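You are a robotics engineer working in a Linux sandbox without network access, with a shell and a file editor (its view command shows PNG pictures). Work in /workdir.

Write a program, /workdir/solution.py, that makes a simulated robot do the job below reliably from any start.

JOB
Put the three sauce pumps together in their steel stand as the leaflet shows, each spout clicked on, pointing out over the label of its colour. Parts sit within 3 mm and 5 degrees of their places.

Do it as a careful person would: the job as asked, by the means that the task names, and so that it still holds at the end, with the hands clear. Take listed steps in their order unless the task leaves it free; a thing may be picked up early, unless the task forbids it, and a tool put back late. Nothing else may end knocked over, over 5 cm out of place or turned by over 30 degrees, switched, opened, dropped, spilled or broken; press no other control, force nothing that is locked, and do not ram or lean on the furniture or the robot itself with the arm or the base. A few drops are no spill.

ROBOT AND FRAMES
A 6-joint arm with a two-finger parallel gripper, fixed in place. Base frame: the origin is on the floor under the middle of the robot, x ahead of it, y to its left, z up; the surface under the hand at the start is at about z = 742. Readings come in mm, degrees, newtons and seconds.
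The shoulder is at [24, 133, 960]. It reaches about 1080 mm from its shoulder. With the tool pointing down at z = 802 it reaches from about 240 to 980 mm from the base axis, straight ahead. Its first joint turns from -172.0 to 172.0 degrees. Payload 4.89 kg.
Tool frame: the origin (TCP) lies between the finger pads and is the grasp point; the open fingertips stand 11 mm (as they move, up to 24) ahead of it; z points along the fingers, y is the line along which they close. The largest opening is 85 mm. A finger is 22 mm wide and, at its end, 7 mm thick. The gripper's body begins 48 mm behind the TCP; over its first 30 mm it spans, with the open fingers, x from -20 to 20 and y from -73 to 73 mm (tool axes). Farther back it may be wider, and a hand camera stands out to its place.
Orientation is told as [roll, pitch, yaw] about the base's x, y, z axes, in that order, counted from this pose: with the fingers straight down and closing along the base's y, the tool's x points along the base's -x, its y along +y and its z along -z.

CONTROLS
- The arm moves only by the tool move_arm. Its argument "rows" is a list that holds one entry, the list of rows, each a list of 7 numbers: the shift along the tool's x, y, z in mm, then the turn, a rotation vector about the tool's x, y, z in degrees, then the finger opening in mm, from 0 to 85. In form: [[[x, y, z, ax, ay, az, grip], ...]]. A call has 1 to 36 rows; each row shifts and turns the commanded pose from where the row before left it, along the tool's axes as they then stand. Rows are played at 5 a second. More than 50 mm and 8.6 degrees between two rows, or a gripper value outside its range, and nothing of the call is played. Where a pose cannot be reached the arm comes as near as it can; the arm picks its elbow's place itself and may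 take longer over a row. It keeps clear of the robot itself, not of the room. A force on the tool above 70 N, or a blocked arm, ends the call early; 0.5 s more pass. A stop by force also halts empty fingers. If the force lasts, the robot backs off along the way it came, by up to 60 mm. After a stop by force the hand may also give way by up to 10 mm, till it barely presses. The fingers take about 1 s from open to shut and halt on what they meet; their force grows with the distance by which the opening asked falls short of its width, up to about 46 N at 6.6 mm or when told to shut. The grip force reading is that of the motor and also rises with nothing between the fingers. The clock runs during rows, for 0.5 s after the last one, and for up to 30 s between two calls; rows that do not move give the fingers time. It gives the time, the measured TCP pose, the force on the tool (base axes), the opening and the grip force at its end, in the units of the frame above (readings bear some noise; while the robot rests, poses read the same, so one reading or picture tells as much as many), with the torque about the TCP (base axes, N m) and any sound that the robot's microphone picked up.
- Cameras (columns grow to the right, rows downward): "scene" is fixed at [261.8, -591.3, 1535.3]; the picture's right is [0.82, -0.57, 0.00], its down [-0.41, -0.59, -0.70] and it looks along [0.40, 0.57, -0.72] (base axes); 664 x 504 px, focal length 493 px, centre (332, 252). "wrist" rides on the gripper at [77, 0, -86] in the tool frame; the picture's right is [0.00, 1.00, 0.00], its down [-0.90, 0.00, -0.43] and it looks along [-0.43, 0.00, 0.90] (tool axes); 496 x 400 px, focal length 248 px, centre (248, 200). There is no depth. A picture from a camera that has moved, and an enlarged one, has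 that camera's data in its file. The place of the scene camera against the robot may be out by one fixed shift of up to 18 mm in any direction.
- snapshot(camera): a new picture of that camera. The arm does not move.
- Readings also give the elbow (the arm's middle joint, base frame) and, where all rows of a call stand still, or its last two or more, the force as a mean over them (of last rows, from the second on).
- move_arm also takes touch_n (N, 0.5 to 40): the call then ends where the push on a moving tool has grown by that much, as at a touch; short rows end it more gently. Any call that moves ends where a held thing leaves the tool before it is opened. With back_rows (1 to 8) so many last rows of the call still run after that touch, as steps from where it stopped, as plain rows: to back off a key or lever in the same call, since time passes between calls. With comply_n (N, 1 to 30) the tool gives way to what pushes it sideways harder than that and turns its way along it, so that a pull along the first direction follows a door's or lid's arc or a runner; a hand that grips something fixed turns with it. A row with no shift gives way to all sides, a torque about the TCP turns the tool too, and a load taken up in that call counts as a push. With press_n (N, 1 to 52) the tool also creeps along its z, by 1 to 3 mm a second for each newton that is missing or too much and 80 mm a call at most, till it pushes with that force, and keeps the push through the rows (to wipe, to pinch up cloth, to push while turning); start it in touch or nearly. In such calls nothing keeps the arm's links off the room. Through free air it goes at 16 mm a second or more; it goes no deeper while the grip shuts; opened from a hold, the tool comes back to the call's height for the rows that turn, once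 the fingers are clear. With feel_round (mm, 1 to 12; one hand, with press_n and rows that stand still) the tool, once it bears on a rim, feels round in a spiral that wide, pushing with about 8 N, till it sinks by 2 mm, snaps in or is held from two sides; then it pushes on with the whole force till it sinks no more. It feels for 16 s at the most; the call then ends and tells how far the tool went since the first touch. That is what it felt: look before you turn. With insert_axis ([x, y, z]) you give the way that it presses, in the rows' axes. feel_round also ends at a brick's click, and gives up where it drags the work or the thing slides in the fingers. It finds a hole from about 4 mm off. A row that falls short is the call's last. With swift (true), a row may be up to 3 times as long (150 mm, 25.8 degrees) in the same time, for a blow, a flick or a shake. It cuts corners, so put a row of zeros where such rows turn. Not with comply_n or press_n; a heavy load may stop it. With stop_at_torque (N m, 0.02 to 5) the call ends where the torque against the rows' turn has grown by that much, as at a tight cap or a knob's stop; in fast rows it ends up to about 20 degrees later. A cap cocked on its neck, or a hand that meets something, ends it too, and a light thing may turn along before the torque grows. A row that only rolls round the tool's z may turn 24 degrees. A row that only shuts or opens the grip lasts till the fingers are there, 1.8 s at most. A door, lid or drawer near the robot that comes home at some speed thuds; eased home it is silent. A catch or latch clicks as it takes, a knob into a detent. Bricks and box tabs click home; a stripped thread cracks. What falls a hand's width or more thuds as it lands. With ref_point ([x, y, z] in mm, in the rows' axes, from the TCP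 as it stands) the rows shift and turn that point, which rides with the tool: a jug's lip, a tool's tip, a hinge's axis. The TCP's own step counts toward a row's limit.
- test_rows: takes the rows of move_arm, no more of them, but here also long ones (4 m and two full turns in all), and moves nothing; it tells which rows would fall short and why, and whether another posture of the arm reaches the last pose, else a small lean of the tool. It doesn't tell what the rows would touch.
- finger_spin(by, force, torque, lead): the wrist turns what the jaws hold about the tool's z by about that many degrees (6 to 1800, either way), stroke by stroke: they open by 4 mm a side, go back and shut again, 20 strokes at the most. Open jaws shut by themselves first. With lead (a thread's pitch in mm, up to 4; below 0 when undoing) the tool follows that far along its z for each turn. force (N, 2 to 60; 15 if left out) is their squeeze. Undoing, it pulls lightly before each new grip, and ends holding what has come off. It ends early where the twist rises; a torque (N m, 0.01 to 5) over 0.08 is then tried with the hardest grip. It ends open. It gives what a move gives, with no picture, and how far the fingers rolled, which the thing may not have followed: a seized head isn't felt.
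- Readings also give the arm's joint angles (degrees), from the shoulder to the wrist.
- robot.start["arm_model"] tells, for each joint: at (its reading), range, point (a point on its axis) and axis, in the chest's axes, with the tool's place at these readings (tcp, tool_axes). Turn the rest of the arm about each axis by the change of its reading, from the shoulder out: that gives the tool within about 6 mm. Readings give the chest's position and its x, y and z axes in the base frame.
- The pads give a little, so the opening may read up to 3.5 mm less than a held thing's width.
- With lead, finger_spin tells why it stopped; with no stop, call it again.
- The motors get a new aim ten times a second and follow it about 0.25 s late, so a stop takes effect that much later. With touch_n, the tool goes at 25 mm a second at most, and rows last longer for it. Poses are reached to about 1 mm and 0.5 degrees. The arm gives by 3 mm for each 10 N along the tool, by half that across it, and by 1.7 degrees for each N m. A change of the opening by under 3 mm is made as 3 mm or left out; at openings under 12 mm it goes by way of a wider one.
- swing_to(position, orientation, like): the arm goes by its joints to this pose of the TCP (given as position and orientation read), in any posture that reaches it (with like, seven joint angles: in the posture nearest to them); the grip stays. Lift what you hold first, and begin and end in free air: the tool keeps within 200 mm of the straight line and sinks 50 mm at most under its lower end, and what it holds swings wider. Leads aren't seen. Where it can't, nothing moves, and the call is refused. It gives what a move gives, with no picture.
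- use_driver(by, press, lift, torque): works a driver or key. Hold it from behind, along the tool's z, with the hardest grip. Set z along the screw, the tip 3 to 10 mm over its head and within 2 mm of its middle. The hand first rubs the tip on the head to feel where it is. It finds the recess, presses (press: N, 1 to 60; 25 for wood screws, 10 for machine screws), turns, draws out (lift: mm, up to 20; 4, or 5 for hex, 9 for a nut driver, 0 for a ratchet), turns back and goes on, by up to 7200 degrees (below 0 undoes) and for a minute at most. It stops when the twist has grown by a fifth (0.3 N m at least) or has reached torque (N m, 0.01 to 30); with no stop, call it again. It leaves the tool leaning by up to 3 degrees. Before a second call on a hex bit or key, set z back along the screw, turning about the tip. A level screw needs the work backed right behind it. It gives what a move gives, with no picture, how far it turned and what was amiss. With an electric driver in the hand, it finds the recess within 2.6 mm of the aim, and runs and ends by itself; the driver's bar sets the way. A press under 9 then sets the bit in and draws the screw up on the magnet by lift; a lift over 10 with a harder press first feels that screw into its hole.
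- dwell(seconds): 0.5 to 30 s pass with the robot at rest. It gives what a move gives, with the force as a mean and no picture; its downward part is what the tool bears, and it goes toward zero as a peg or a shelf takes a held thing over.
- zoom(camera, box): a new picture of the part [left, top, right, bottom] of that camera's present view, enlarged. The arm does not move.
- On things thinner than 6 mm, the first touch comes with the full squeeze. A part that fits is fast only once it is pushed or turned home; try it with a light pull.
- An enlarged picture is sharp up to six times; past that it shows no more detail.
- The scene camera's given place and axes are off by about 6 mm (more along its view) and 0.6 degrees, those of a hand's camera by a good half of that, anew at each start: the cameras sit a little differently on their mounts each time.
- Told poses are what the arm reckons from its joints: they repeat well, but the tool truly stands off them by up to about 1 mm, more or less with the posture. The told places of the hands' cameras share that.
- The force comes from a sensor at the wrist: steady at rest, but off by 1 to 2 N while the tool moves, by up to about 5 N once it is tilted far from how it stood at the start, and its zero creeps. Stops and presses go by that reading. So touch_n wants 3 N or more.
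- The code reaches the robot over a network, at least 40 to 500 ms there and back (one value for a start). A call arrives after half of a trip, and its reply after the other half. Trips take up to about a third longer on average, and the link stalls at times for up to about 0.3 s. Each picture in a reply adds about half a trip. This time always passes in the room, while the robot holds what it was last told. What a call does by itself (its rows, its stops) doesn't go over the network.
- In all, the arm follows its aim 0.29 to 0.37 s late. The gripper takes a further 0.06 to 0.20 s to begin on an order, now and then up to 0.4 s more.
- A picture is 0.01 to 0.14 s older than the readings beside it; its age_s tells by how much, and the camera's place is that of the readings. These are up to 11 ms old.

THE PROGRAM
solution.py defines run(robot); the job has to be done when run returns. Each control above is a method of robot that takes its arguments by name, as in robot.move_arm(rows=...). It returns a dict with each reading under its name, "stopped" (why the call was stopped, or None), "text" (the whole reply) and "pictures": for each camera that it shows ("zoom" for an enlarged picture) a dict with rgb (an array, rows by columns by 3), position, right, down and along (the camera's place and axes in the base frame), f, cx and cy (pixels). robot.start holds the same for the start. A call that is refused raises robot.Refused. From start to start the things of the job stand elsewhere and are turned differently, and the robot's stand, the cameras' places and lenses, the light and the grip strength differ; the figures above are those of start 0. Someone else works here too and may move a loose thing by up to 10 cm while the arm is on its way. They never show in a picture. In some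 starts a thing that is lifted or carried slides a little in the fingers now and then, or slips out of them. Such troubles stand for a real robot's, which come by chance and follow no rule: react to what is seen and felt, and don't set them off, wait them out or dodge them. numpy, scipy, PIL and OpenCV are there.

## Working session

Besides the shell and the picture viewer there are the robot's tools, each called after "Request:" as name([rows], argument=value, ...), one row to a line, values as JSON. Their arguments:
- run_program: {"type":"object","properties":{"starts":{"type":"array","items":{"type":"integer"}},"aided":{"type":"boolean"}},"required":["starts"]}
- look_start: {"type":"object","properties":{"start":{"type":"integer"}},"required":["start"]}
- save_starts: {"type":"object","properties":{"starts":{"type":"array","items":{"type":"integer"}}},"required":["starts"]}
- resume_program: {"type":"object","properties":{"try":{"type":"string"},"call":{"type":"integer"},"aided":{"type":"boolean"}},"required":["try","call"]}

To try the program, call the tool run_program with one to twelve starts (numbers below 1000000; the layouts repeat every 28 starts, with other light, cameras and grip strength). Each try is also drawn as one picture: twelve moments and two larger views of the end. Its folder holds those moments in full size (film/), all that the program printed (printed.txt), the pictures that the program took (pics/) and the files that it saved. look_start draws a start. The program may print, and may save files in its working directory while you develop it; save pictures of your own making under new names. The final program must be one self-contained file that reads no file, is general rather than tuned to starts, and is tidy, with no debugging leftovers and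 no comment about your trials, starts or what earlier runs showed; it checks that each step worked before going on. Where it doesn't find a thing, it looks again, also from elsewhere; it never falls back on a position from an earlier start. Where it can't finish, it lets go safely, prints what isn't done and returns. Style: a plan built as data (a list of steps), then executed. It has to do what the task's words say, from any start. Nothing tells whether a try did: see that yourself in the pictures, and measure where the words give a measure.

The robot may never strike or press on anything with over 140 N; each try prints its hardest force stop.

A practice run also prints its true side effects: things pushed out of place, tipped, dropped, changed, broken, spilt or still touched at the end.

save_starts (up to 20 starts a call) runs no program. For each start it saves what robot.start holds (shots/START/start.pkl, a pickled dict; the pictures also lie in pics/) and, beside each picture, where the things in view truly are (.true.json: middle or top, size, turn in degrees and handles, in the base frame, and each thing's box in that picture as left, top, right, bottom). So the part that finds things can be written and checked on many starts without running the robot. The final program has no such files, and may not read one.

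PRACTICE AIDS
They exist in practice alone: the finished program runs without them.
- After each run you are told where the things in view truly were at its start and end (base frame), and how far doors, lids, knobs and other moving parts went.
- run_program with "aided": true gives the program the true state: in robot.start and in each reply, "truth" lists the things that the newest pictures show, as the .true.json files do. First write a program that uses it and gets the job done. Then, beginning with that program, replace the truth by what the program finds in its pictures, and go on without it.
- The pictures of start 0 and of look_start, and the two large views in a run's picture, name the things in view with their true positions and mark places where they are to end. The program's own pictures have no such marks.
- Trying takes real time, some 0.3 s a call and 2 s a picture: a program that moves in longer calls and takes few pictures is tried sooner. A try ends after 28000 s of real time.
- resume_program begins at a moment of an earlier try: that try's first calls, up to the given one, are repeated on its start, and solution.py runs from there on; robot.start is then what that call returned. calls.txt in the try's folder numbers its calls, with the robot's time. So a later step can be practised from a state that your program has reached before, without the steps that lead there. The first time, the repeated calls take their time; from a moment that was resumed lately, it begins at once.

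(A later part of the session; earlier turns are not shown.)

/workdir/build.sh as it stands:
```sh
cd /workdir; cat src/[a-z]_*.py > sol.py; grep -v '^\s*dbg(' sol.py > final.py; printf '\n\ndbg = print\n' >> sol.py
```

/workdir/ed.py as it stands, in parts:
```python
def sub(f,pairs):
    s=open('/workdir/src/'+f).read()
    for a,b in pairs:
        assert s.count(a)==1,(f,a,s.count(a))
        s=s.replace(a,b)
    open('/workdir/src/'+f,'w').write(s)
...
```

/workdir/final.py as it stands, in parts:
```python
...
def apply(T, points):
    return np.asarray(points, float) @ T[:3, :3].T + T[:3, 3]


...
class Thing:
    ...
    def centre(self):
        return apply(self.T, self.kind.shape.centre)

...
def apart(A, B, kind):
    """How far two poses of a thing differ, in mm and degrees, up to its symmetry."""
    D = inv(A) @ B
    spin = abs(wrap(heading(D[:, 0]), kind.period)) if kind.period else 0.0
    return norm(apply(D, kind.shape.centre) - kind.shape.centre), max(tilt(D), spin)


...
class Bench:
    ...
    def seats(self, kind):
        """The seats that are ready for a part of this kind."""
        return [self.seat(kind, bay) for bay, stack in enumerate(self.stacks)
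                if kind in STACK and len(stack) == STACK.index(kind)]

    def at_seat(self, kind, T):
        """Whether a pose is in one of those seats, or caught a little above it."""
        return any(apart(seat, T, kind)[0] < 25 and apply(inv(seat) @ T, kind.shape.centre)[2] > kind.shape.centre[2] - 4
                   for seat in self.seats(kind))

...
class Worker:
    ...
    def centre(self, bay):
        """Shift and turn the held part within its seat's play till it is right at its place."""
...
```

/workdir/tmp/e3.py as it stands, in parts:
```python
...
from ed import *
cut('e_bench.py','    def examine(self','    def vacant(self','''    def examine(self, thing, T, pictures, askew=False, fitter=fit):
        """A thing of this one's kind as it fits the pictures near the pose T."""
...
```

```bash
cd /workdir; cat runs/042_start109/out.txt | cut -c1-170
```

```text
SEARCH plunger [ 825. -398.  798.] 0.45 (array([ 825., -398.,  800.]), 1, 0.5, True)
SEARCH plunger [ 687. -217.  802.] 0.34 (array([ 724., -236.,  770.]), 101, 0.19, True)
SEARCH plunger [ 901. -235.  753.] 0.26 (array([ 939., -262.,  753.]), 86, 0.24, False)
   look plunger 0.51 [-0.1 -0.3 -0.9 -0.4  0.5  0.3]
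   plunger [ 826. -398.  799.] lean 0
   round 0.62 [-0.4 -0.2 -0.6  0.   0.6 -0.2]   grip 25.5 [0.1 0.2 0.1 0.1 0.1 0.1] [0.7 0.5 2. ]
DROP 35 plunger ([627.0, -300.0, 754.0], 86)
Trouble (fit the plunger of pump 1): slipped.
SEARCH plunger [ 627. -299.  754.] 0.55 (array([ 628., -300.,  754.]), 87, 0.51, False)
FORCE pinch
   look plunger 0.57 [ 0.   0.   0.1  0.1 -0.   0. ]
   plunger [ 628. -300.  754.] lean 3
   round 0.61 [ 0.  -0.  -0.1  0.1  0.1  0. ]   grip 12.0 [ 0.3  0.7 -0.4  0.1 -0.1 -0.3] [0.7 0.5 1.7]
STOPOVER plunger 87 86
SLID plunger 0.66 [ 6.1  1.1 -0.7  0.7  0.9  0.7]
   look plunger 0.63 [-0.2  0.4  0.5 -0.4  0.2  0. ]
   plunger [391. 379. 753.] lean 41
   round 0.66 [ 0.1 -0.2  0.  -0.1 -0.1  0. ]   grip 25.5 [ 0.2  0.3 -0.   0.1 -0.1  0. ] [0.6 0.5 1.1]
   hand 0.62 [ 0.1  0.7  0.6  0.1  0.2 -1.1]
   support stand 0.64 [ 0.1 -0.3 -0. ];   support barrel 0.79 [-0.   0.2 -0. ]; off 1.0
   lower 54.9 [0.1 1.  1.4] [ 0.  -0.2]
   push 0.5 [0.5 1.4 8.5] 
   centre [-1.4  0.6] -0.0 [0.5 1.4 8.5]   centre [-0.7  0.1] -0.0 [1.3 0.9 5.1]   centre [-0.2 -0.1] -0.0 [1.3 0.7 5.1]
   sits plunger 0.7 [-0.6 -0.6  0.7] [-0.  0. -0.]
   look plunger 0.49 [ 1.  -0.5  0.  -0.  -0.2  0.1]
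   plunger [ 763. -395.  798.] lean 0
   round 0.56 [ 0.3  0.3  0.   0.2  0.2 -0.5]   grip 25.5 [-0.7  0.  -0.3  0.1 -0.3  0. ] [0.2 0.4 0.6]
DROP 89 plunger ([632.0, -296.0, 795.0], 0)
Trouble (fit the plunger of pump 2): slipped.
SEARCH plunger [ 633. -295.  794.] 0.59 (array([ 633., -295.,  794.]), 0, 0.62, False)
   look plunger 0.53 [ 0.1  0.   0.  -0.1  0.1  0. ]
   plunger [ 633. -295.  794.] lean 0
   round 0.76 [ 0.1 -0.4  0.  -0.   0.2 -0. ]   grip 25.5 [ 0.  -0.1  0.  -0.3  0.4  0.1] [0.7 0.6 1.3]
   hand 0.78 [-0.2  0.5 -0.3  0.7  0.1  0.7]
   support stand 0.85 [ 0.1 -0.4  0. ];   support barrel 0.23 [-0.3 -0.7  0. ]; off 1.1
   lower -5.6 [-0.2 -0.3  1.2] [-0.2 -0.3]
   push -9.1 [0.  0.6 0.6] 
   centre [0.4 0.4] 0.0 [0.  0.6 0.6]   centre [-0.2 -0.4] 0.0 [0.1 0.7 0.9]
   sits plunger 0.29 [ -1.3 -21.6 -12.3] [-0.4 -0.2  0. ]
NOT SITTING plunger 0.2 [ 1.2 -0.5 20.7] [-0.5  0.8 -0. ]
Trouble (fit the plunger of pump 2): the plunger isn't to be seen in its place.
SEARCH plunger [ 546. -294.  779.] 0.41 (array([ 543., -282.,  753.]), 86, 0.26, False)
SEARCH plunger [645. -44. 855.] 0.22 (array([661., -48., 796.]), 87, 0.41, True)
SEARCH plunger [ 685. -307.  785.] 0.21 (array([ 697., -325.,  788.]), 155, 0.23, True)
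Trouble (fit the plunger of pump 2): the plunger can't be got at.
DEAD fit the plunger of pump 2 144
   look plunger 0.53 [ 0.9  0.6 -0.   0.1 -0.2 -0.1]
   plunger [ 701. -393.  798.] lean 0
   round 0.62 [-0.4  0.1 -0.   0.1  0.1 -0.1]   grip 26.1 [-0.7 -0.  -0.2 -0.   0.  -0.1] [-0.7  0.2  1.8]
DROP 155 plunger ([437.0, -365.0, 753.0], 86)
Trouble (fit the plunger of pump 3): slipped.
SEARCH plunger [ 437. -365.  753.] 0.5 (array([ 438., -364.,  753.]), 86, 0.6, False)
FORCE pinch
   look plunger 0.59 [-0.1  0.1  0.4 -0.2  0.1 -0. ]
   plunger [ 437. -365.  753.] lean 4
   round 0.61 [-0.1 -0.5 -0.3 -0.4  0.2 -0. ]   grip 12.0 [ 0.1  0.2  0.   0.2 -0.1 -0.1] [-0.9  0.2  2.2]
STOPOVER plunger 86 86
   hand 0.67 [-0.9  0.2  0.7 -0.2 -0.1  0.1]
   look plunger 0.65 [-0.3 -0.4  0.6  0.   0.4  0. ]
   plunger [391. 379. 753.] lean 41
   round 0.68 [ 0.   0.2 -0.2 -0.  -0.   0. ]   grip 25.5 [ 0.4 -0.  -0.1 -0.2  0.1  0.2] [ 0.1 -0.7  1.9]
SLID plunger 0.63 [ 1.   0.7  2.6 -0.1 -3.9  0.7]
   support stand 0.68 [-0.1  1.2  0. ];   support barrel 0.15 [ 0.  -0.3  0. ]; off 6.1
   hand 0.64 [ 0.4  0.1 -0.3 -0.  -0.3 -0.1]
   support stand 0.8 [-0.1  0.1  0. ];   support barrel 0.18 [-0.2 -0.7  0. ]; off 0.4
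   lower -5.2 [-1.1  0.8  2.5] [-1.7 -0. ]
   push -9.9 [-1.2  1.2  2.1] 
   centre [ 0.8 -0.1] -0.0 [-1.2  1.2  2.1]   centre [-0.1  0.4] -0.0 [-1.3  1.   1.7]
   sits plunger 0.24 [ 1.8  4.2 -9.8] [-1.2 -0.4  0. ]
NOT SITTING plunger 0.16 [  1.4   2.4 -10.7] [-1.5 -0.2  0. ]
Trouble (fit the plunger of pump 3): the plunger isn't to be seen in its place.
SEARCH plunger [ 753. -331.  788.] 0.41 (array([ 771., -297.,  753.]), 86, 0.16, False)
SEARCH plunger [ 698. -323.  779.] 0.28 (array([ 698., -327.,  785.]), 159, 0.22, True)
SEARCH plunger [ 509. -322.  787.] 0.26 (array([ 466., -331.,  753.]), 86, 0.19, False)
SEARCH plunger [ 741. -620.  793.] 0.35 (array([ 780., -630.,  757.]), 88, 0.23, True)
SEARCH plunger [ 794. -555.  783.] 0.35 (array([ 803., -520.,  779.]), 130, 0.22, True)
SEARCH plunger [439. 331. 753.] 0.28 (array([433., 317., 753.]), 86, 0.23, False)
SEARCH plunger [ 797. -556.  776.] 0.46 (array([ 784., -583.,  789.]), 30, 0.22, True)
SEARCH plunger [448. 331. 753.] 0.29 (array([445., 327., 753.]), 86, 0.19, False)
SEARCH plunger [ 829. -400.  788.] 0.31 (array([ 869., -397.,  754.]), 86, 0.2, False)
Trouble (fit the plunger of pump 3): a plunger isn't to be seen.
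DEAD fit the plunger of pump 3 292
   look red spout 0.7 [-0.  -0.9 -0.1 -0.2 -0.  -0. ]
   red spout [ 526. -333.  755.] lean 1
   round 0.71 [ 0.   0.8 -0.3 -0.5 -0.1 -0. ]   grip 32.1 [-0.1 -0.2 -0.3 -0.2  0.   0.3] [-1.1  0.1  1.4]
DROP 303 red spout ([417.0, -311.0, 754.0], 0)
Trouble (fit the spout of pump 1): slipped.
SEARCH red spout [ 448. -437.  752.] 0.53 (array([ 448., -438.,  752.]), 91, 0.56, False)
FORCE drag 0 [ 448. -438.  752.]
DRAGGED -0.6 [ 493. -438.  752.] 76 [-5.7  1.1 13.3] None
SEARCH red spout [ 493. -436.  752.] 0.52 (array([ 493., -437.,  752.]), 91, 0.55, False)
   look red spout 0.51 [ 0.1  0.3 -0.1  0.1  0.2 -0. ]
   red spout [ 493. -437.  752.] lean 48
   round 0.47 [-0.  -0.1 -0.3 -0.7  0.3 -0. ]   grip 32.1 [-0.5  0.1  0.2 -0.3 -0.1  0.3] [0.4 0.8 0.5]
   hand 0.61 [ 0.5  0.5  0.5 -0.5  2.   0.1]
   support stand 0.0 [ 0. -0.  0.];   support plunger 0.66 [ 1.6 -0.8  0. ]; off 2.2
   lower 2.2 [-1.3  2.1  2.8] [0.2 0.1]
   push 0.7 [-1.2  1.   9. ] heard: snap
   centre [1.1 1.2] 0.2 [-1.2  1.   9. ]   centre [0.4 0.8] -0.3 [-1.5 -0.3  3.9]   centre [-0.1 -0. ] 0.2 [-0.3  0.8  1.7]
   sits red spout 0.64 [ 0.5 -0.1  0.9] [ 0.5  0.7 -0.3]
```

```bash
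cd /workdir; grep -n -E "DROP|Trouble|sits|NOT|DEAD|FORCE" runs/041_start109/out.txt | cut -c1-130; head -3 runs/041_start109/calls.txt | cut -c1-200; wc -l runs/041_start109/calls.txt runs/042_start109/calls.txt; sed -n '525,533p' runs/041_start109/calls.txt | cut -c1-160; cat st.py
```

```text
4:DROP 11 barrel ([508.0, -181.0, 756.0], 87)
5:Trouble (fit the barrel of pump 1): slipped.
7:FORCE pinch
23:   sits barrel 0.86 [ 0.2 -0.1  0.4] [0.2 0.  0. ]
27:DROP 67 barrel ([832.0, 85.0, 757.0], 87)
28:Trouble (fit the barrel of pump 2): slipped.
31:FORCE pinch
46:   sits barrel 0.82 [ 0.3 -0.1  0.6] [0.2 0.  0. ]
50:DROP 128 barrel ([830.0, -199.0, 757.0], 87)
51:Trouble (fit the barrel of pump 3): slipped.
53:FORCE pinch
66:   sits barrel 0.82 [-0.1 -0.7  0.1] [ 0.2 -0.2 -0. ]
70:DROP 179 plunger ([779.0, -439.0, 754.0], 86)
71:Trouble (fit the plunger of pump 1): slipped.
81:Trouble (fit the plunger of pump 1): a plunger isn't to be seen.
1 0.2 s snapshot
2 5.0 s move_arm
3 5.3 s snapshot
  679 runs/041_start109/calls.txt
  882 runs/042_start109/calls.txt
 1561 total
525 1665.2 s move_arm
526 1667.8 s move_arm
527 1669.5 s move_arm
528 1671.3 s dwell
529 1671.6 s snapshot
530 1673.7 s move_arm
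531 1674.0 s snapshot
532 1677.4 s move_arm
533 1677.6 s snapshot
"""replay a run until a Trouble text appears; pickle the bench state"""
import os,glob,sys,pickle,io,contextlib,numpy as np,sol,rec
def dump(w,f):
    b=w.bench
    pickle.dump(dict(call=b.arm.robot.i,mount=b.arm.mount,white=b.arm.white,grip=b.arm.grip,chosen=[(k.name,bay,b.things.index(t)) for (k,bay),t in w.chosen.items()],mat=b.mat,fixed=[T for _,T in b.fixed],labels=b.labels,arm=b.arm.T,
      things=[(t.kind.name,t.T,t.colour,t.lost,t.askew,next((i for i,s in enumerate(b.stacks) if t in s),None)) for t in b.things]),open(f,'wb'))
def restore(f,robot=None):
    d=pickle.load(open(f,'rb'))
    class R:
        start=dict(position=[450,244,1050],orientation=[0,0,0],opening=85.,ft_force=[0,0,0],stopped=None,text='')
    w=sol.Worker(robot or R); w.arm.mount=d['mount']; w.arm.white=d['white']; w.arm.grip=d['grip']; b=w.bench; b.mat=d['mat']; b.labels=d['labels']
    if robot is None: w.arm.T=d['arm']
    b.put(b.bars,b.mat); b.fixed=list(zip([sol.ROOM,sol.LEAFLET.shape],d['fixed'])); b.loose=[]
    for n,T,c,l,a,s in d['things']:
        t=sol.Thing(getattr(sol,n.upper()),T,0.5,c,l,T is None,a)
        if n=='stand': b.stand=t
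        elif n=='drainer': b.drainer=t
        elif s is None: b.loose.append(t)
        else: b.stacks[s].append(t)
    if os.path.exists('/workdir/tmp/state/overview'):
        import fake
        for f in sorted(glob.glob(open('/workdir/tmp/state/overview').read().strip()+'/pics/*_wrist.png'))[1:13]:
            p=sol.Picture(fake.load(f),d['mount'],d['white']); p.hand=(sol.hand_shape(85),p.told@np.linalg.inv(sol.CAMERA)); b.overview.append(p)
    w.chosen={(getattr(sol,k.upper()),bay):b.things[i] for k,bay,i in d['chosen']}
    return w
if __name__=='__main__':
    run,text,out=sys.argv[1:4]
    def carry_out(step,worker):
        for _ in range(3):
            try: step.action(*step.arguments); return True
            except sol.Trouble as t:
                print(t)
                if text in str(t): dump(worker,out); print('call',worker.arm.robot.i); raise SystemExit
                worker.recover()
    sol.carry_out=carry_out; sol.Worker.free=lambda s,p:(_ for _ in ()).throw(sol.Trouble("no way to grip"))
    sol.run(rec.Replay(run))
```

View /workdir/runs/042_start109/film.png

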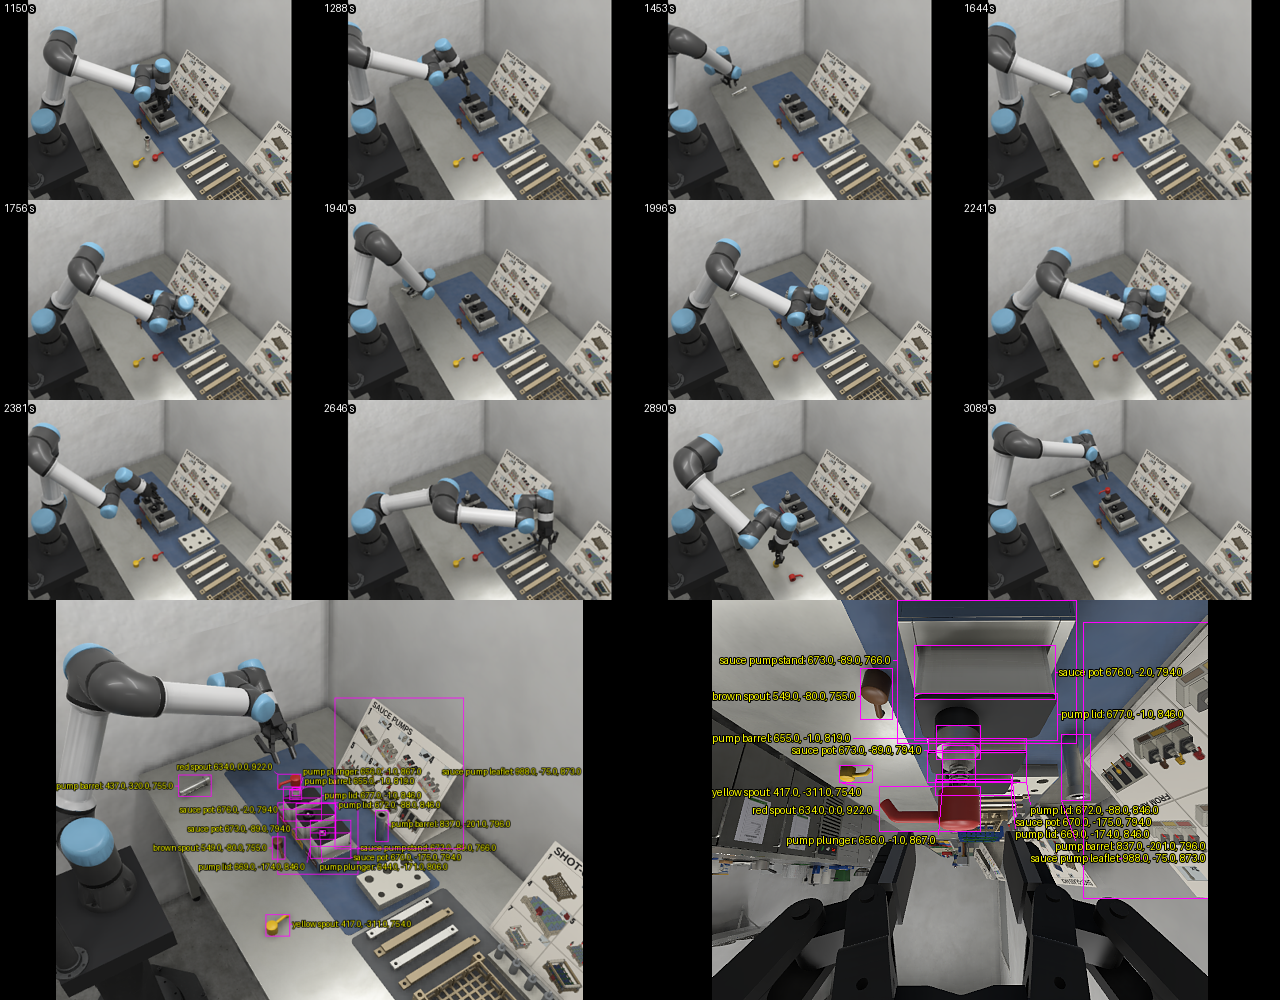

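```bash
cd /workdir; python - <<'E'
from ed import *
sub('e_bench.py',[('''        return any(apart(seat, T, kind)[0] < 25 and apply(inv(seat) @ T, kind.shape.centre)[2] > kind.shape.centre[2] - 4
                   for seat in self.seats(kind))''','''        offsets = [apply(inv(seat) @ T, kind.shape.centre) - kind.shape.centre for seat in self.seats(kind)]
        return any(norm(offset) < 25 and offset[2] > -4 for offset in offsets)''')])
E
sh build.sh; awk 'length>120' final.py; python -m pyflakes final.py; cat wrap.py; cat judge.py; cp wrap.py solution.py
```

```text
import sys; sys.path.insert(0,'/workdir')
import resource, sol, io, contextlib, traceback, json, os
import numpy as np
from rec import Recorder
import judge, inject
def run(robot):
    rec=robot=Recorder(robot); out=io.StringIO()
    robot=inject.wrap(robot)
    try:
        with contextlib.redirect_stdout(out): sol.run(robot)
    except Exception: out.write('CRASH '+traceback.format_exc()[-700:])
    finally:
        rec.save(); open('out.txt','w').write(out.getvalue())
        print('\n'.join(l[:160] for l in out.getvalue().split('\n') if l and not l.startswith(('  ','[','SLID','JIGGLE','STOPOVER','NOT SITTING')))[-700:]); print(judge.brief(rec.log),resource.getrusage(0).ru_maxrss//1024)
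import sys,pickle,numpy as np
Z={'pot':28,'lid':80,'barrel':53,'plunger':100.7,'spout':156}
def judge(log):
    stand=None; last={}
    for n,k,r in log:
        T=r.get('truth') or []
        for t in T:
            if 'stand' in t['name']: stand=t
        if not stand: continue
        a=np.radians(stand['yaw']); R=np.array([[np.cos(a),np.sin(a)],[-np.sin(a),np.cos(a)]])
        for t in T:
            kind=t['name'].split()[-1]
            if kind not in Z: continue
            d=np.array(t['centre'])-stand['centre']; x,y=R@d[:2]
            bay=int(round(x/86.1))
            if abs(bay)>1 or abs(y)>60 or abs(d[2]-Z[kind])>8: continue
            y0={'pot':0,'lid':0,'barrel':-22.2,'plunger':-22.2,'spout':-44.8}[kind]
            last[kind,bay]=(x-86.1*bay,y-y0,d[2]-Z[kind],(t['yaw']-stand['yaw']+90)%180-90 if kind in('pot','lid','spout') else 0,t['tilt'])
    return last
def brief(log):
    last=judge(log); o=[]
    for k in Z:
        v=np.array([last[k,b] for b in(-1,0,1) if (k,b) in last])
        if len(v): o.append(f"{k[:3]} "+'/'.join('%.1f'%np.hypot(*r[:2]) for r in v)+f" z{abs(v[:,2]).max():.0f} a{abs(v[:,3:]).max():.0f}")
    return '; '.join(o)
if __name__=='__main__':
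    for f in sys.argv[1:]:
        log=pickle.load(open(f+'/log.pkl','rb')); print(f[5:],'t%.0f'%log[-1][2].get('time_s',0),brief(log))
python3.13: No module named pyflakes
```

```bash
cd /workdir; cat inject.py; head -c 300 solution.py; grep -n "offsets = \[apply" final.py
```

```text
def wrap(robot): return robot
import sys; sys.path.insert(0,'/workdir')
import resource, sol, io, contextlib, traceback, json, os
import numpy as np
from rec import Recorder
import judge, inject
def run(robot):
    rec=robot=Recorder(robot); out=io.StringIO()
    robot=inject.wrap(robot)
    try:
        with contextlib.redirect999:        offsets = [apply(inv(seat) @ T, kind.shape.centre) - kind.shape.centre for seat in self.seats(kind)]
```

```bash
cd /workdir; cp final.py solution.py; python -c "import solution; print('ok')"; grep -c dbg solution.py; wc -l solution.py
```

```text
ok
0
1898 solution.py
```

Request:
run_program(starts=[110,111,112,113,114,115])

```text
start 110: the program ran to its end; ended at 720 s after 328 calls; force stops 0; side effects: none; picture: runs/043_start110/film.png
truly, at the start (base frame, mm): sauce pump stand middle [619.0, 21.0, 766.0], turned -87.0 degrees; sauce pot middle [778.0, 177.0, 786.0], turned 178.0 degrees; pump lid middle [467.0, 153.0, 754.0], turned -114.0 degrees; pump barrel middle [483.0, -34.0, 794.0], turned 111.0 degrees; pump plunger middle [651.0, -291.0, 798.0], turned -96.0 degrees; sauce pot middle [859.0, 308.0, 786.0], turned -77.0 degrees; pump lid middle [621.0, 312.0, 755.0], turned -103.0 degrees; pump barrel middle [797.0, -98.0, 796.0], turned -119.0 degrees; pump plunger middle [713.0, -298.0, 798.0], turned -96.0 degrees; sauce pot middle [730.0, 487.0, 786.0], turned 167.0 degrees; pump lid middle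 [543.0, 456.0, 755.0], turned 158.0 degrees; pump barrel middle [742.0, 69.0, 796.0], turned -136.0 degrees; pump plunger middle [774.0, -304.0, 798.0], turned -96.0 degrees; red spout middle [449.0, -250.0, 754.0], turned 88.0 degrees; yellow spout middle [389.0, -360.0, 754.0], turned -110.0 degrees; brown spout middle [520.0, -177.0, 755.0], turned -121.0 degrees
truly, at the end (base frame, mm): sauce pump stand middle [619.0, 21.0, 766.0], turned -87.0 degrees; sauce pot middle [623.0, -65.0, 794.0], turned 93.0 degrees; pump lid middle [619.0, 21.0, 846.0], turned -87.0 degrees; pump barrel middle [597.0, 20.0, 819.0], turned 118.0 degrees; pump plunger middle [592.0, 106.0, 867.0], turned -56.0 degrees; sauce pot middle [614.0, 107.0, 794.0], turned -87.0 degrees; pump lid middle [614.0, 107.0, 846.0], turned -87.0 degrees; pump barrel middle [601.0, -66.0, 819.0], turned -132.0 degrees; pump plunger middle [601.0, -66.0, 866.0], turned -88.0 degrees; sauce pot middle [619.0, 21.0, 794.0], turned 93.0 degrees; pump lid middle [623.0, -65.0, 846.0], turned -87.0 degrees; pump barrel middle [592.0, 106.0, 819.0], turned -132.0 degrees; pump plunger middle [597.0, 20.0, 866.0], turned -72.0 degrees; red spout middle [570.0, 104.0, 922.0], turned -87.0 degrees; yellow spout middle [575.0, 18.0, 922.0], turned -86.0 degrees; brown spout middle [579.0, -67.0, 922.0], turned -86.0 degrees
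All three pumps are together.

start 111: the program ran to its end; ended at 681 s after 317 calls; force stops 0; side effects: none; picture: runs/043_start111/film.png
truly, at the start (base frame, mm): sauce pump stand middle [576.0, -15.0, 766.0], turned -96.0 degrees; sauce pot middle [721.0, 149.0, 786.0], turned -25.0 degrees; pump lid middle [582.0, 202.0, 755.0], turned -94.0 degrees; pump barrel middle [741.0, 3.0, 796.0], turned 178.0 degrees; pump plunger middle [614.0, -313.0, 798.0], turned -77.0 degrees; sauce pot middle [677.0, 298.0, 786.0], turned 86.0 degrees; pump lid middle [631.0, 400.0, 755.0], turned 79.0 degrees; pump barrel middle [733.0, -104.0, 796.0], turned 177.0 degrees; pump plunger middle [675.0, -298.0, 798.0], turned -77.0 degrees; sauce pot middle [868.0, 377.0, 785.0], turned 100.0 degrees; pump lid middle [475.0, 327.0, 755.0], turned 93.0 degrees; pump barrel middle [752.0, -161.0, 796.0], turned -179.0 degrees; pump plunger middle [735.0, -284.0, 798.0], turned -77.0 degrees; red spout middle [403.0, -217.0, 754.0], turned -105.0 degrees; yellow spout middle [443.0, -303.0, 755.0], turned -108.0 degrees; brown spout middle [425.0, -23.0, 754.0], turned -95.0 degrees
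truly, at the end (base frame, mm): sauce pump stand middle [576.0, -15.0, 766.0], turned -96.0 degrees; sauce pot middle [576.0, -15.0, 794.0], turned -96.0 degrees; pump lid middle [585.0, 71.0, 846.0], turned -96.0 degrees; pump barrel middle [562.0, 73.0, 819.0], turned -170.0 degrees; pump plunger middle [555.0, -13.0, 866.0], turned -81.0 degrees; sauce pot middle [585.0, 71.0, 794.0], turned 84.0 degrees; pump lid middle [576.0, -15.0, 846.0], turned -96.0 degrees; pump barrel middle [546.0, -99.0, 819.0], turned 171.0 degrees; pump plunger middle [546.0, -99.0, 866.0], turned -66.0 degrees; sauce pot middle [567.0, -101.0, 794.0], turned 84.0 degrees; pump lid middle [567.0, -101.0, 846.0], turned -96.0 degrees; pump barrel middle [555.0, -13.0, 819.0], turned -170.0 degrees; pump plunger middle [563.0, 73.0, 866.0], turned -66.0 degrees; red spout middle [540.0, 75.0, 922.0], turned -96.0 degrees; yellow spout middle [532.0, -11.0, 922.0], turned -95.0 degrees; brown spout middle [524.0, -97.0, 922.0], turned -96.0 degrees
Trouble (fit the pot of pump 3): the pot isn't between the fingers.
All three pumps are together.

start 112: the program ran to its end; ended at 1102 s after 411 calls; force stops 0; side effects: none; picture: runs/043_start112/film.png
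truly, at the start (base frame, mm): sauce pump stand middle [559.0, 19.0, 766.0], turned -86.0 degrees; sauce pot middle [713.0, 74.0, 786.0], turned 150.0 degrees; pump lid middle [545.0, 210.0, 755.0], turned -92.0 degrees; pump barrel middle [856.0, -281.0, 794.0], turned 102.0 degrees; pump plunger middle [613.0, -276.0, 798.0], turned -90.0 degrees; sauce pot middle [689.0, 261.0, 786.0], turned 132.0 degrees; pump barrel middle [741.0, -48.0, 796.0], turned 132.0 degrees; pump plunger middle [675.0, -276.0, 798.0], turned -90.0 degrees; sauce pot middle [693.0, 453.0, 786.0], turned -100.0 degrees; pump barrel middle [816.0, -362.0, 794.0], turned -49.0 degrees; pump plunger middle [737.0, -276.0, 798.0], turned -90.0 degrees; red spout middle [428.0, -130.0, 754.0], turned -146.0 degrees; yellow spout middle [381.0, -271.0, 754.0], turned -103.0 degrees; brown spout middle [402.0, 32.0, 754.0], turned -121.0 degrees; short rail middle [605.0, -373.0, 749.0], turned 0.0 degrees; pump drainer middle [675.0, -245.0, 756.0], turned -90.0 degrees
truly, at the end (base frame, mm): sauce pump stand middle [559.0, 19.0, 766.0], turned -86.0 degrees; sauce pot middle [558.0, 18.0, 794.0], turned 94.0 degrees; pump lid middle [565.0, -68.0, 846.0], turned -86.0 degrees; pump barrel middle [543.0, -69.0, 819.0], turned 151.0 degrees; pump plunger middle [543.0, -69.0, 866.0], turned -77.0 degrees; sauce pot middle [553.0, 104.0, 794.0], turned 94.0 degrees; pump lid middle [553.0, 104.0, 846.0], turned -86.0 degrees; pump barrel middle [531.0, 103.0, 819.0], turned 137.0 degrees; pump plunger middle [536.0, 17.0, 866.0], turned -71.0 degrees; sauce pot middle [565.0, -68.0, 794.0], turned -86.0 degrees; pump lid middle [558.0, 18.0, 846.0], turned -87.0 degrees; pump barrel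 middle [536.0, 17.0, 819.0], turned -20.0 degrees; pump plunger middle [531.0, 102.0, 867.0], turned -71.0 degrees; red spout middle [508.0, 102.0, 922.0], turned -89.0 degrees; yellow spout middle [513.0, 15.0, 922.0], turned -85.0 degrees; brown spout middle [521.0, -71.0, 922.0], turned -85.0 degrees
Trouble (fit the lid of pump 1): the lid slipped out of the fingers.
Trouble (fit the lid of pump 1): the lid isn't between the fingers.
Trouble (fit the lid of pump 1): the lid slipped out of the fingers.
Trouble (fit the lid of pump 1): the lid slipped out of the fingers.
Trouble (fit the barrel of pump 1): the barrel slipped out of the fingers.
Trouble (fit the spout of pump 2): the yellow spout slipped out of the fingers.
All three pumps are together.

start 113: the program ran to its end; ended at 647 s after 335 calls; force stops 0; side effects: none; picture: runs/043_start113/film.png
truly, at the start (base frame, mm): sauce pump stand middle [598.0, -248.0, 766.0], turned -90.0 degrees; sauce pot middle [654.0, 167.0, 786.0], turned 70.0 degrees; pump lid middle [572.0, -64.0, 755.0], turned -89.0 degrees; pump barrel middle [375.0, -397.0, 794.0], turned -138.0 degrees; pump plunger middle [625.0, -513.0, 798.0], turned -110.0 degrees; sauce pot middle [742.0, -37.0, 786.0], turned -39.0 degrees; pump lid middle [611.0, 27.0, 755.0], turned -88.0 degrees; pump barrel middle [883.0, -544.0, 794.0], turned 113.0 degrees; pump plunger middle [683.0, -535.0, 798.0], turned -110.0 degrees; sauce pot middle [889.0, 194.0, 785.0], turned 91.0 degrees; pump lid middle [428.0, -23.0, 753.0], turned 3.0 degrees; pump barrel middle [443.0, -202.0, 794.0], turned 131.0 degrees; pump plunger middle [741.0, -556.0, 798.0], turned -110.0 degrees; red spout middle [396.0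, -293.0, 754.0], turned 102.0 degrees; yellow spout middle [502.0, -510.0, 754.0], turned 134.0 degrees; brown spout middle [735.0, -269.0, 755.0], turned -136.0 degrees
truly, at the end (base frame, mm): sauce pump stand middle [598.0, -248.0, 766.0], turned -90.0 degrees; sauce pot middle [598.0, -249.0, 794.0], turned 91.0 degrees; pump lid middle [598.0, -334.0, 846.0], turned -90.0 degrees; pump barrel middle [575.0, -249.0, 819.0], turned -120.0 degrees; pump plunger middle [576.0, -163.0, 866.0], turned -88.0 degrees; sauce pot middle [599.0, -334.0, 794.0], turned -90.0 degrees; pump lid middle [598.0, -162.0, 846.0], turned -89.0 degrees; pump barrel middle [575.0, -334.0, 819.0], turned 94.0 degrees; pump plunger middle [576.0, -249.0, 866.0], turned -104.0 degrees; sauce pot middle [598.0, -162.0, 794.0], turned 91.0 degrees; pump lid middle [598.0, -248.0, 846.0], turned -89.0 degrees; pump barrel middle [576.0, -163.0, 819.0], turned 147.0 degrees; pump plunger middle [575.0, -334.0, 866.0], turned -105.0 degrees; red spout middle [553.0, -163.0, 922.0], turned -90.0 degrees; yellow spout middle [553.0, -249.0, 922.0], turned -89.0 degrees; brown spout middle [553.0, -334.0, 922.0], turned -90.0 degrees
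All three pumps are together.

start 114: the program ran to its end; ended at 759 s after 345 calls; force stops 0; side effects: none; picture: runs/043_start114/film.png
truly, at the start (base frame, mm): sauce pump stand middle [525.0, 31.0, 766.0], turned 49.0 degrees; sauce pot middle [816.0, 189.0, 786.0], turned 71.0 degrees; pump lid middle [607.0, 264.0, 755.0], turned 113.0 degrees; pump barrel middle [724.0, -20.0, 796.0], turned -6.0 degrees; pump plunger middle [680.0, -240.0, 798.0], turned -98.0 degrees; sauce pot middle [761.0, 317.0, 786.0], turned 34.0 degrees; pump lid middle [557.0, 382.0, 755.0], turned -63.0 degrees; pump barrel middle [769.0, -102.0, 796.0], turned 38.0 degrees; pump plunger middle [742.0, -249.0, 798.0], turned -98.0 degrees; sauce pot middle [845.0, 476.0, 786.0], turned 171.0 degrees; pump lid middle [672.0, 551.0, 753.0], turned 105.0 degrees; pump barrel middle [944.0, -248.0, 756.0], turned 89.0 degrees; pump plunger middle [803.0, -258.0, 798.0], turned -98.0 degrees; red spout middle [840.0, -87.0, 755.0], turned -173.0 degrees; yellow spout middle [549.0, -236.0, 755.0], turned -37.0 degrees; brown spout middle [742.0, 59.0, 755.0], turned 89.0 degrees
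truly, at the end (base frame, mm): sauce pump stand middle [525.0, 31.0, 766.0], turned 49.0 degrees; sauce pot middle [469.0, -34.0, 793.0], turned 49.0 degrees; pump lid middle [468.0, -34.0, 845.0], turned 49.0 degrees; pump barrel middle [541.0, 16.0, 818.0], turned -4.0 degrees; pump plunger middle [540.0, 15.0, 866.0], turned -70.0 degrees; sauce pot middle [525.0, 32.0, 794.0], turned 49.0 degrees; pump lid middle [580.0, 96.0, 846.0], turned 49.0 degrees; pump barrel middle [484.0, -48.0, 818.0], turned 28.0 degrees; pump plunger middle [596.0, 82.0, 866.0], turned -69.0 degrees; sauce pot middle [581.0, 96.0, 794.0], turned 49.0 degrees; pump lid middle [524.0, 31.0, 845.0], turned 49.0 degrees; pump barrel middle [597.0, 81.0, 819.0], turned 122.0 degrees; pump plunger middle [484.0, -48.0, 865.0], turned -97.0 degrees; red spout middle [500.0, -63.0, 921.0], turned 49.0 degrees; yellow spout middle [557.0, 0.0, 921.0], turned 49.0 degrees; brown spout middle [612.0, 66.0, 922.0], turned 47.0 degrees
Trouble (fit the plunger of pump 3): the plunger slipped out of the fingers.
All three pumps are together.

start 115: the program ran to its end; ended at 601 s after 295 calls; force stops 0; side effects: none; picture: runs/043_start115/film.png
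truly, at the start (base frame, mm): sauce pump stand middle [499.0, -23.0, 766.0], turned -87.0 degrees; sauce pot middle [764.0, 57.0, 786.0], turned 175.0 degrees; pump lid middle [625.0, 219.0, 755.0], turned 12.0 degrees; pump barrel middle [817.0, -384.0, 796.0], turned -53.0 degrees; pump plunger middle [670.0, -314.0, 798.0], turned -86.0 degrees; sauce pot middle [745.0, 203.0, 786.0], turned -106.0 degrees; pump lid middle [478.0, 308.0, 754.0], turned -13.0 degrees; pump barrel middle [566.0, -203.0, 796.0], turned -94.0 degrees; pump plunger middle [731.0, -309.0, 798.0], turned -86.0 degrees; sauce pot middle [885.0, 237.0, 785.0], turned 176.0 degrees; pump lid middle [685.0, 385.0, 755.0], turned -168.0 degrees; pump barrel middle [695.0, 44.0, 796.0], turned -94.0 degrees; pump plunger middle [793.0, -305.0, 798.0], turned -86.0 degrees; red spout middle [570.0, -281.0, 755.0], turned -67.0 degrees; yellow spout middle [397.0, -345.0, 754.0], turned -115.0 degrees; brown spout middle [688.0, -66.0, 755.0], turned 122.0 degrees
truly, at the end (base frame, mm): sauce pump stand middle [499.0, -23.0, 766.0], turned -87.0 degrees; sauce pot middle [502.0, -109.0, 794.0], turned 93.0 degrees; pump lid middle [498.0, -23.0, 845.0], turned -87.0 degrees; pump barrel middle [480.0, -110.0, 818.0], turned -50.0 degrees; pump plunger middle [471.0, 62.0, 866.0], turned -73.0 degrees; sauce pot middle [495.0, 63.0, 794.0], turned -88.0 degrees; pump lid middle [494.0, 63.0, 845.0], turned -88.0 degrees; pump barrel middle [472.0, 62.0, 818.0], turned -75.0 degrees; pump plunger middle [479.0, -110.0, 866.0], turned -71.0 degrees; sauce pot middle [499.0, -23.0, 794.0], turned 93.0 degrees; pump lid middle [502.0, -109.0, 845.0], turned -87.0 degrees; pump barrel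 middle [477.0, -24.0, 818.0], turned -121.0 degrees; pump plunger middle [476.0, -24.0, 866.0], turned -88.0 degrees; red spout middle [448.0, 61.0, 920.0], turned -88.0 degrees; yellow spout middle [453.0, -25.0, 920.0], turned -87.0 degrees; brown spout middle [456.0, -111.0, 920.0], turned -88.0 degrees
All three pumps are together.
```

```bash
cd /workdir; cp final.py tmp/final_043.py; rm -rf tmp/src_043; cp -r src tmp/src_043; cp wrap.py solution.py; cat runs/043_start112/printed.txt | cut -c1-200; ls runs/043_start112
```

```text
Trouble (fit the lid of pump 1): the lid slipped out of the fingers.
Trouble (fit the lid of pump 1): the lid isn't between the fingers.
Trouble (fit the lid of pump 1): the lid slipped out of the fingers.
Trouble (fit the lid of pump 1): the lid slipped out of the fingers.
Trouble (fit the barrel of pump 1): the barrel slipped out of the fingers.
Trouble (fit the spout of pump 2): the yellow spout slipped out of the fingers.
All three pumps are together.
calls.txt
film
film.png
pics
printed.txt
solution.py
```

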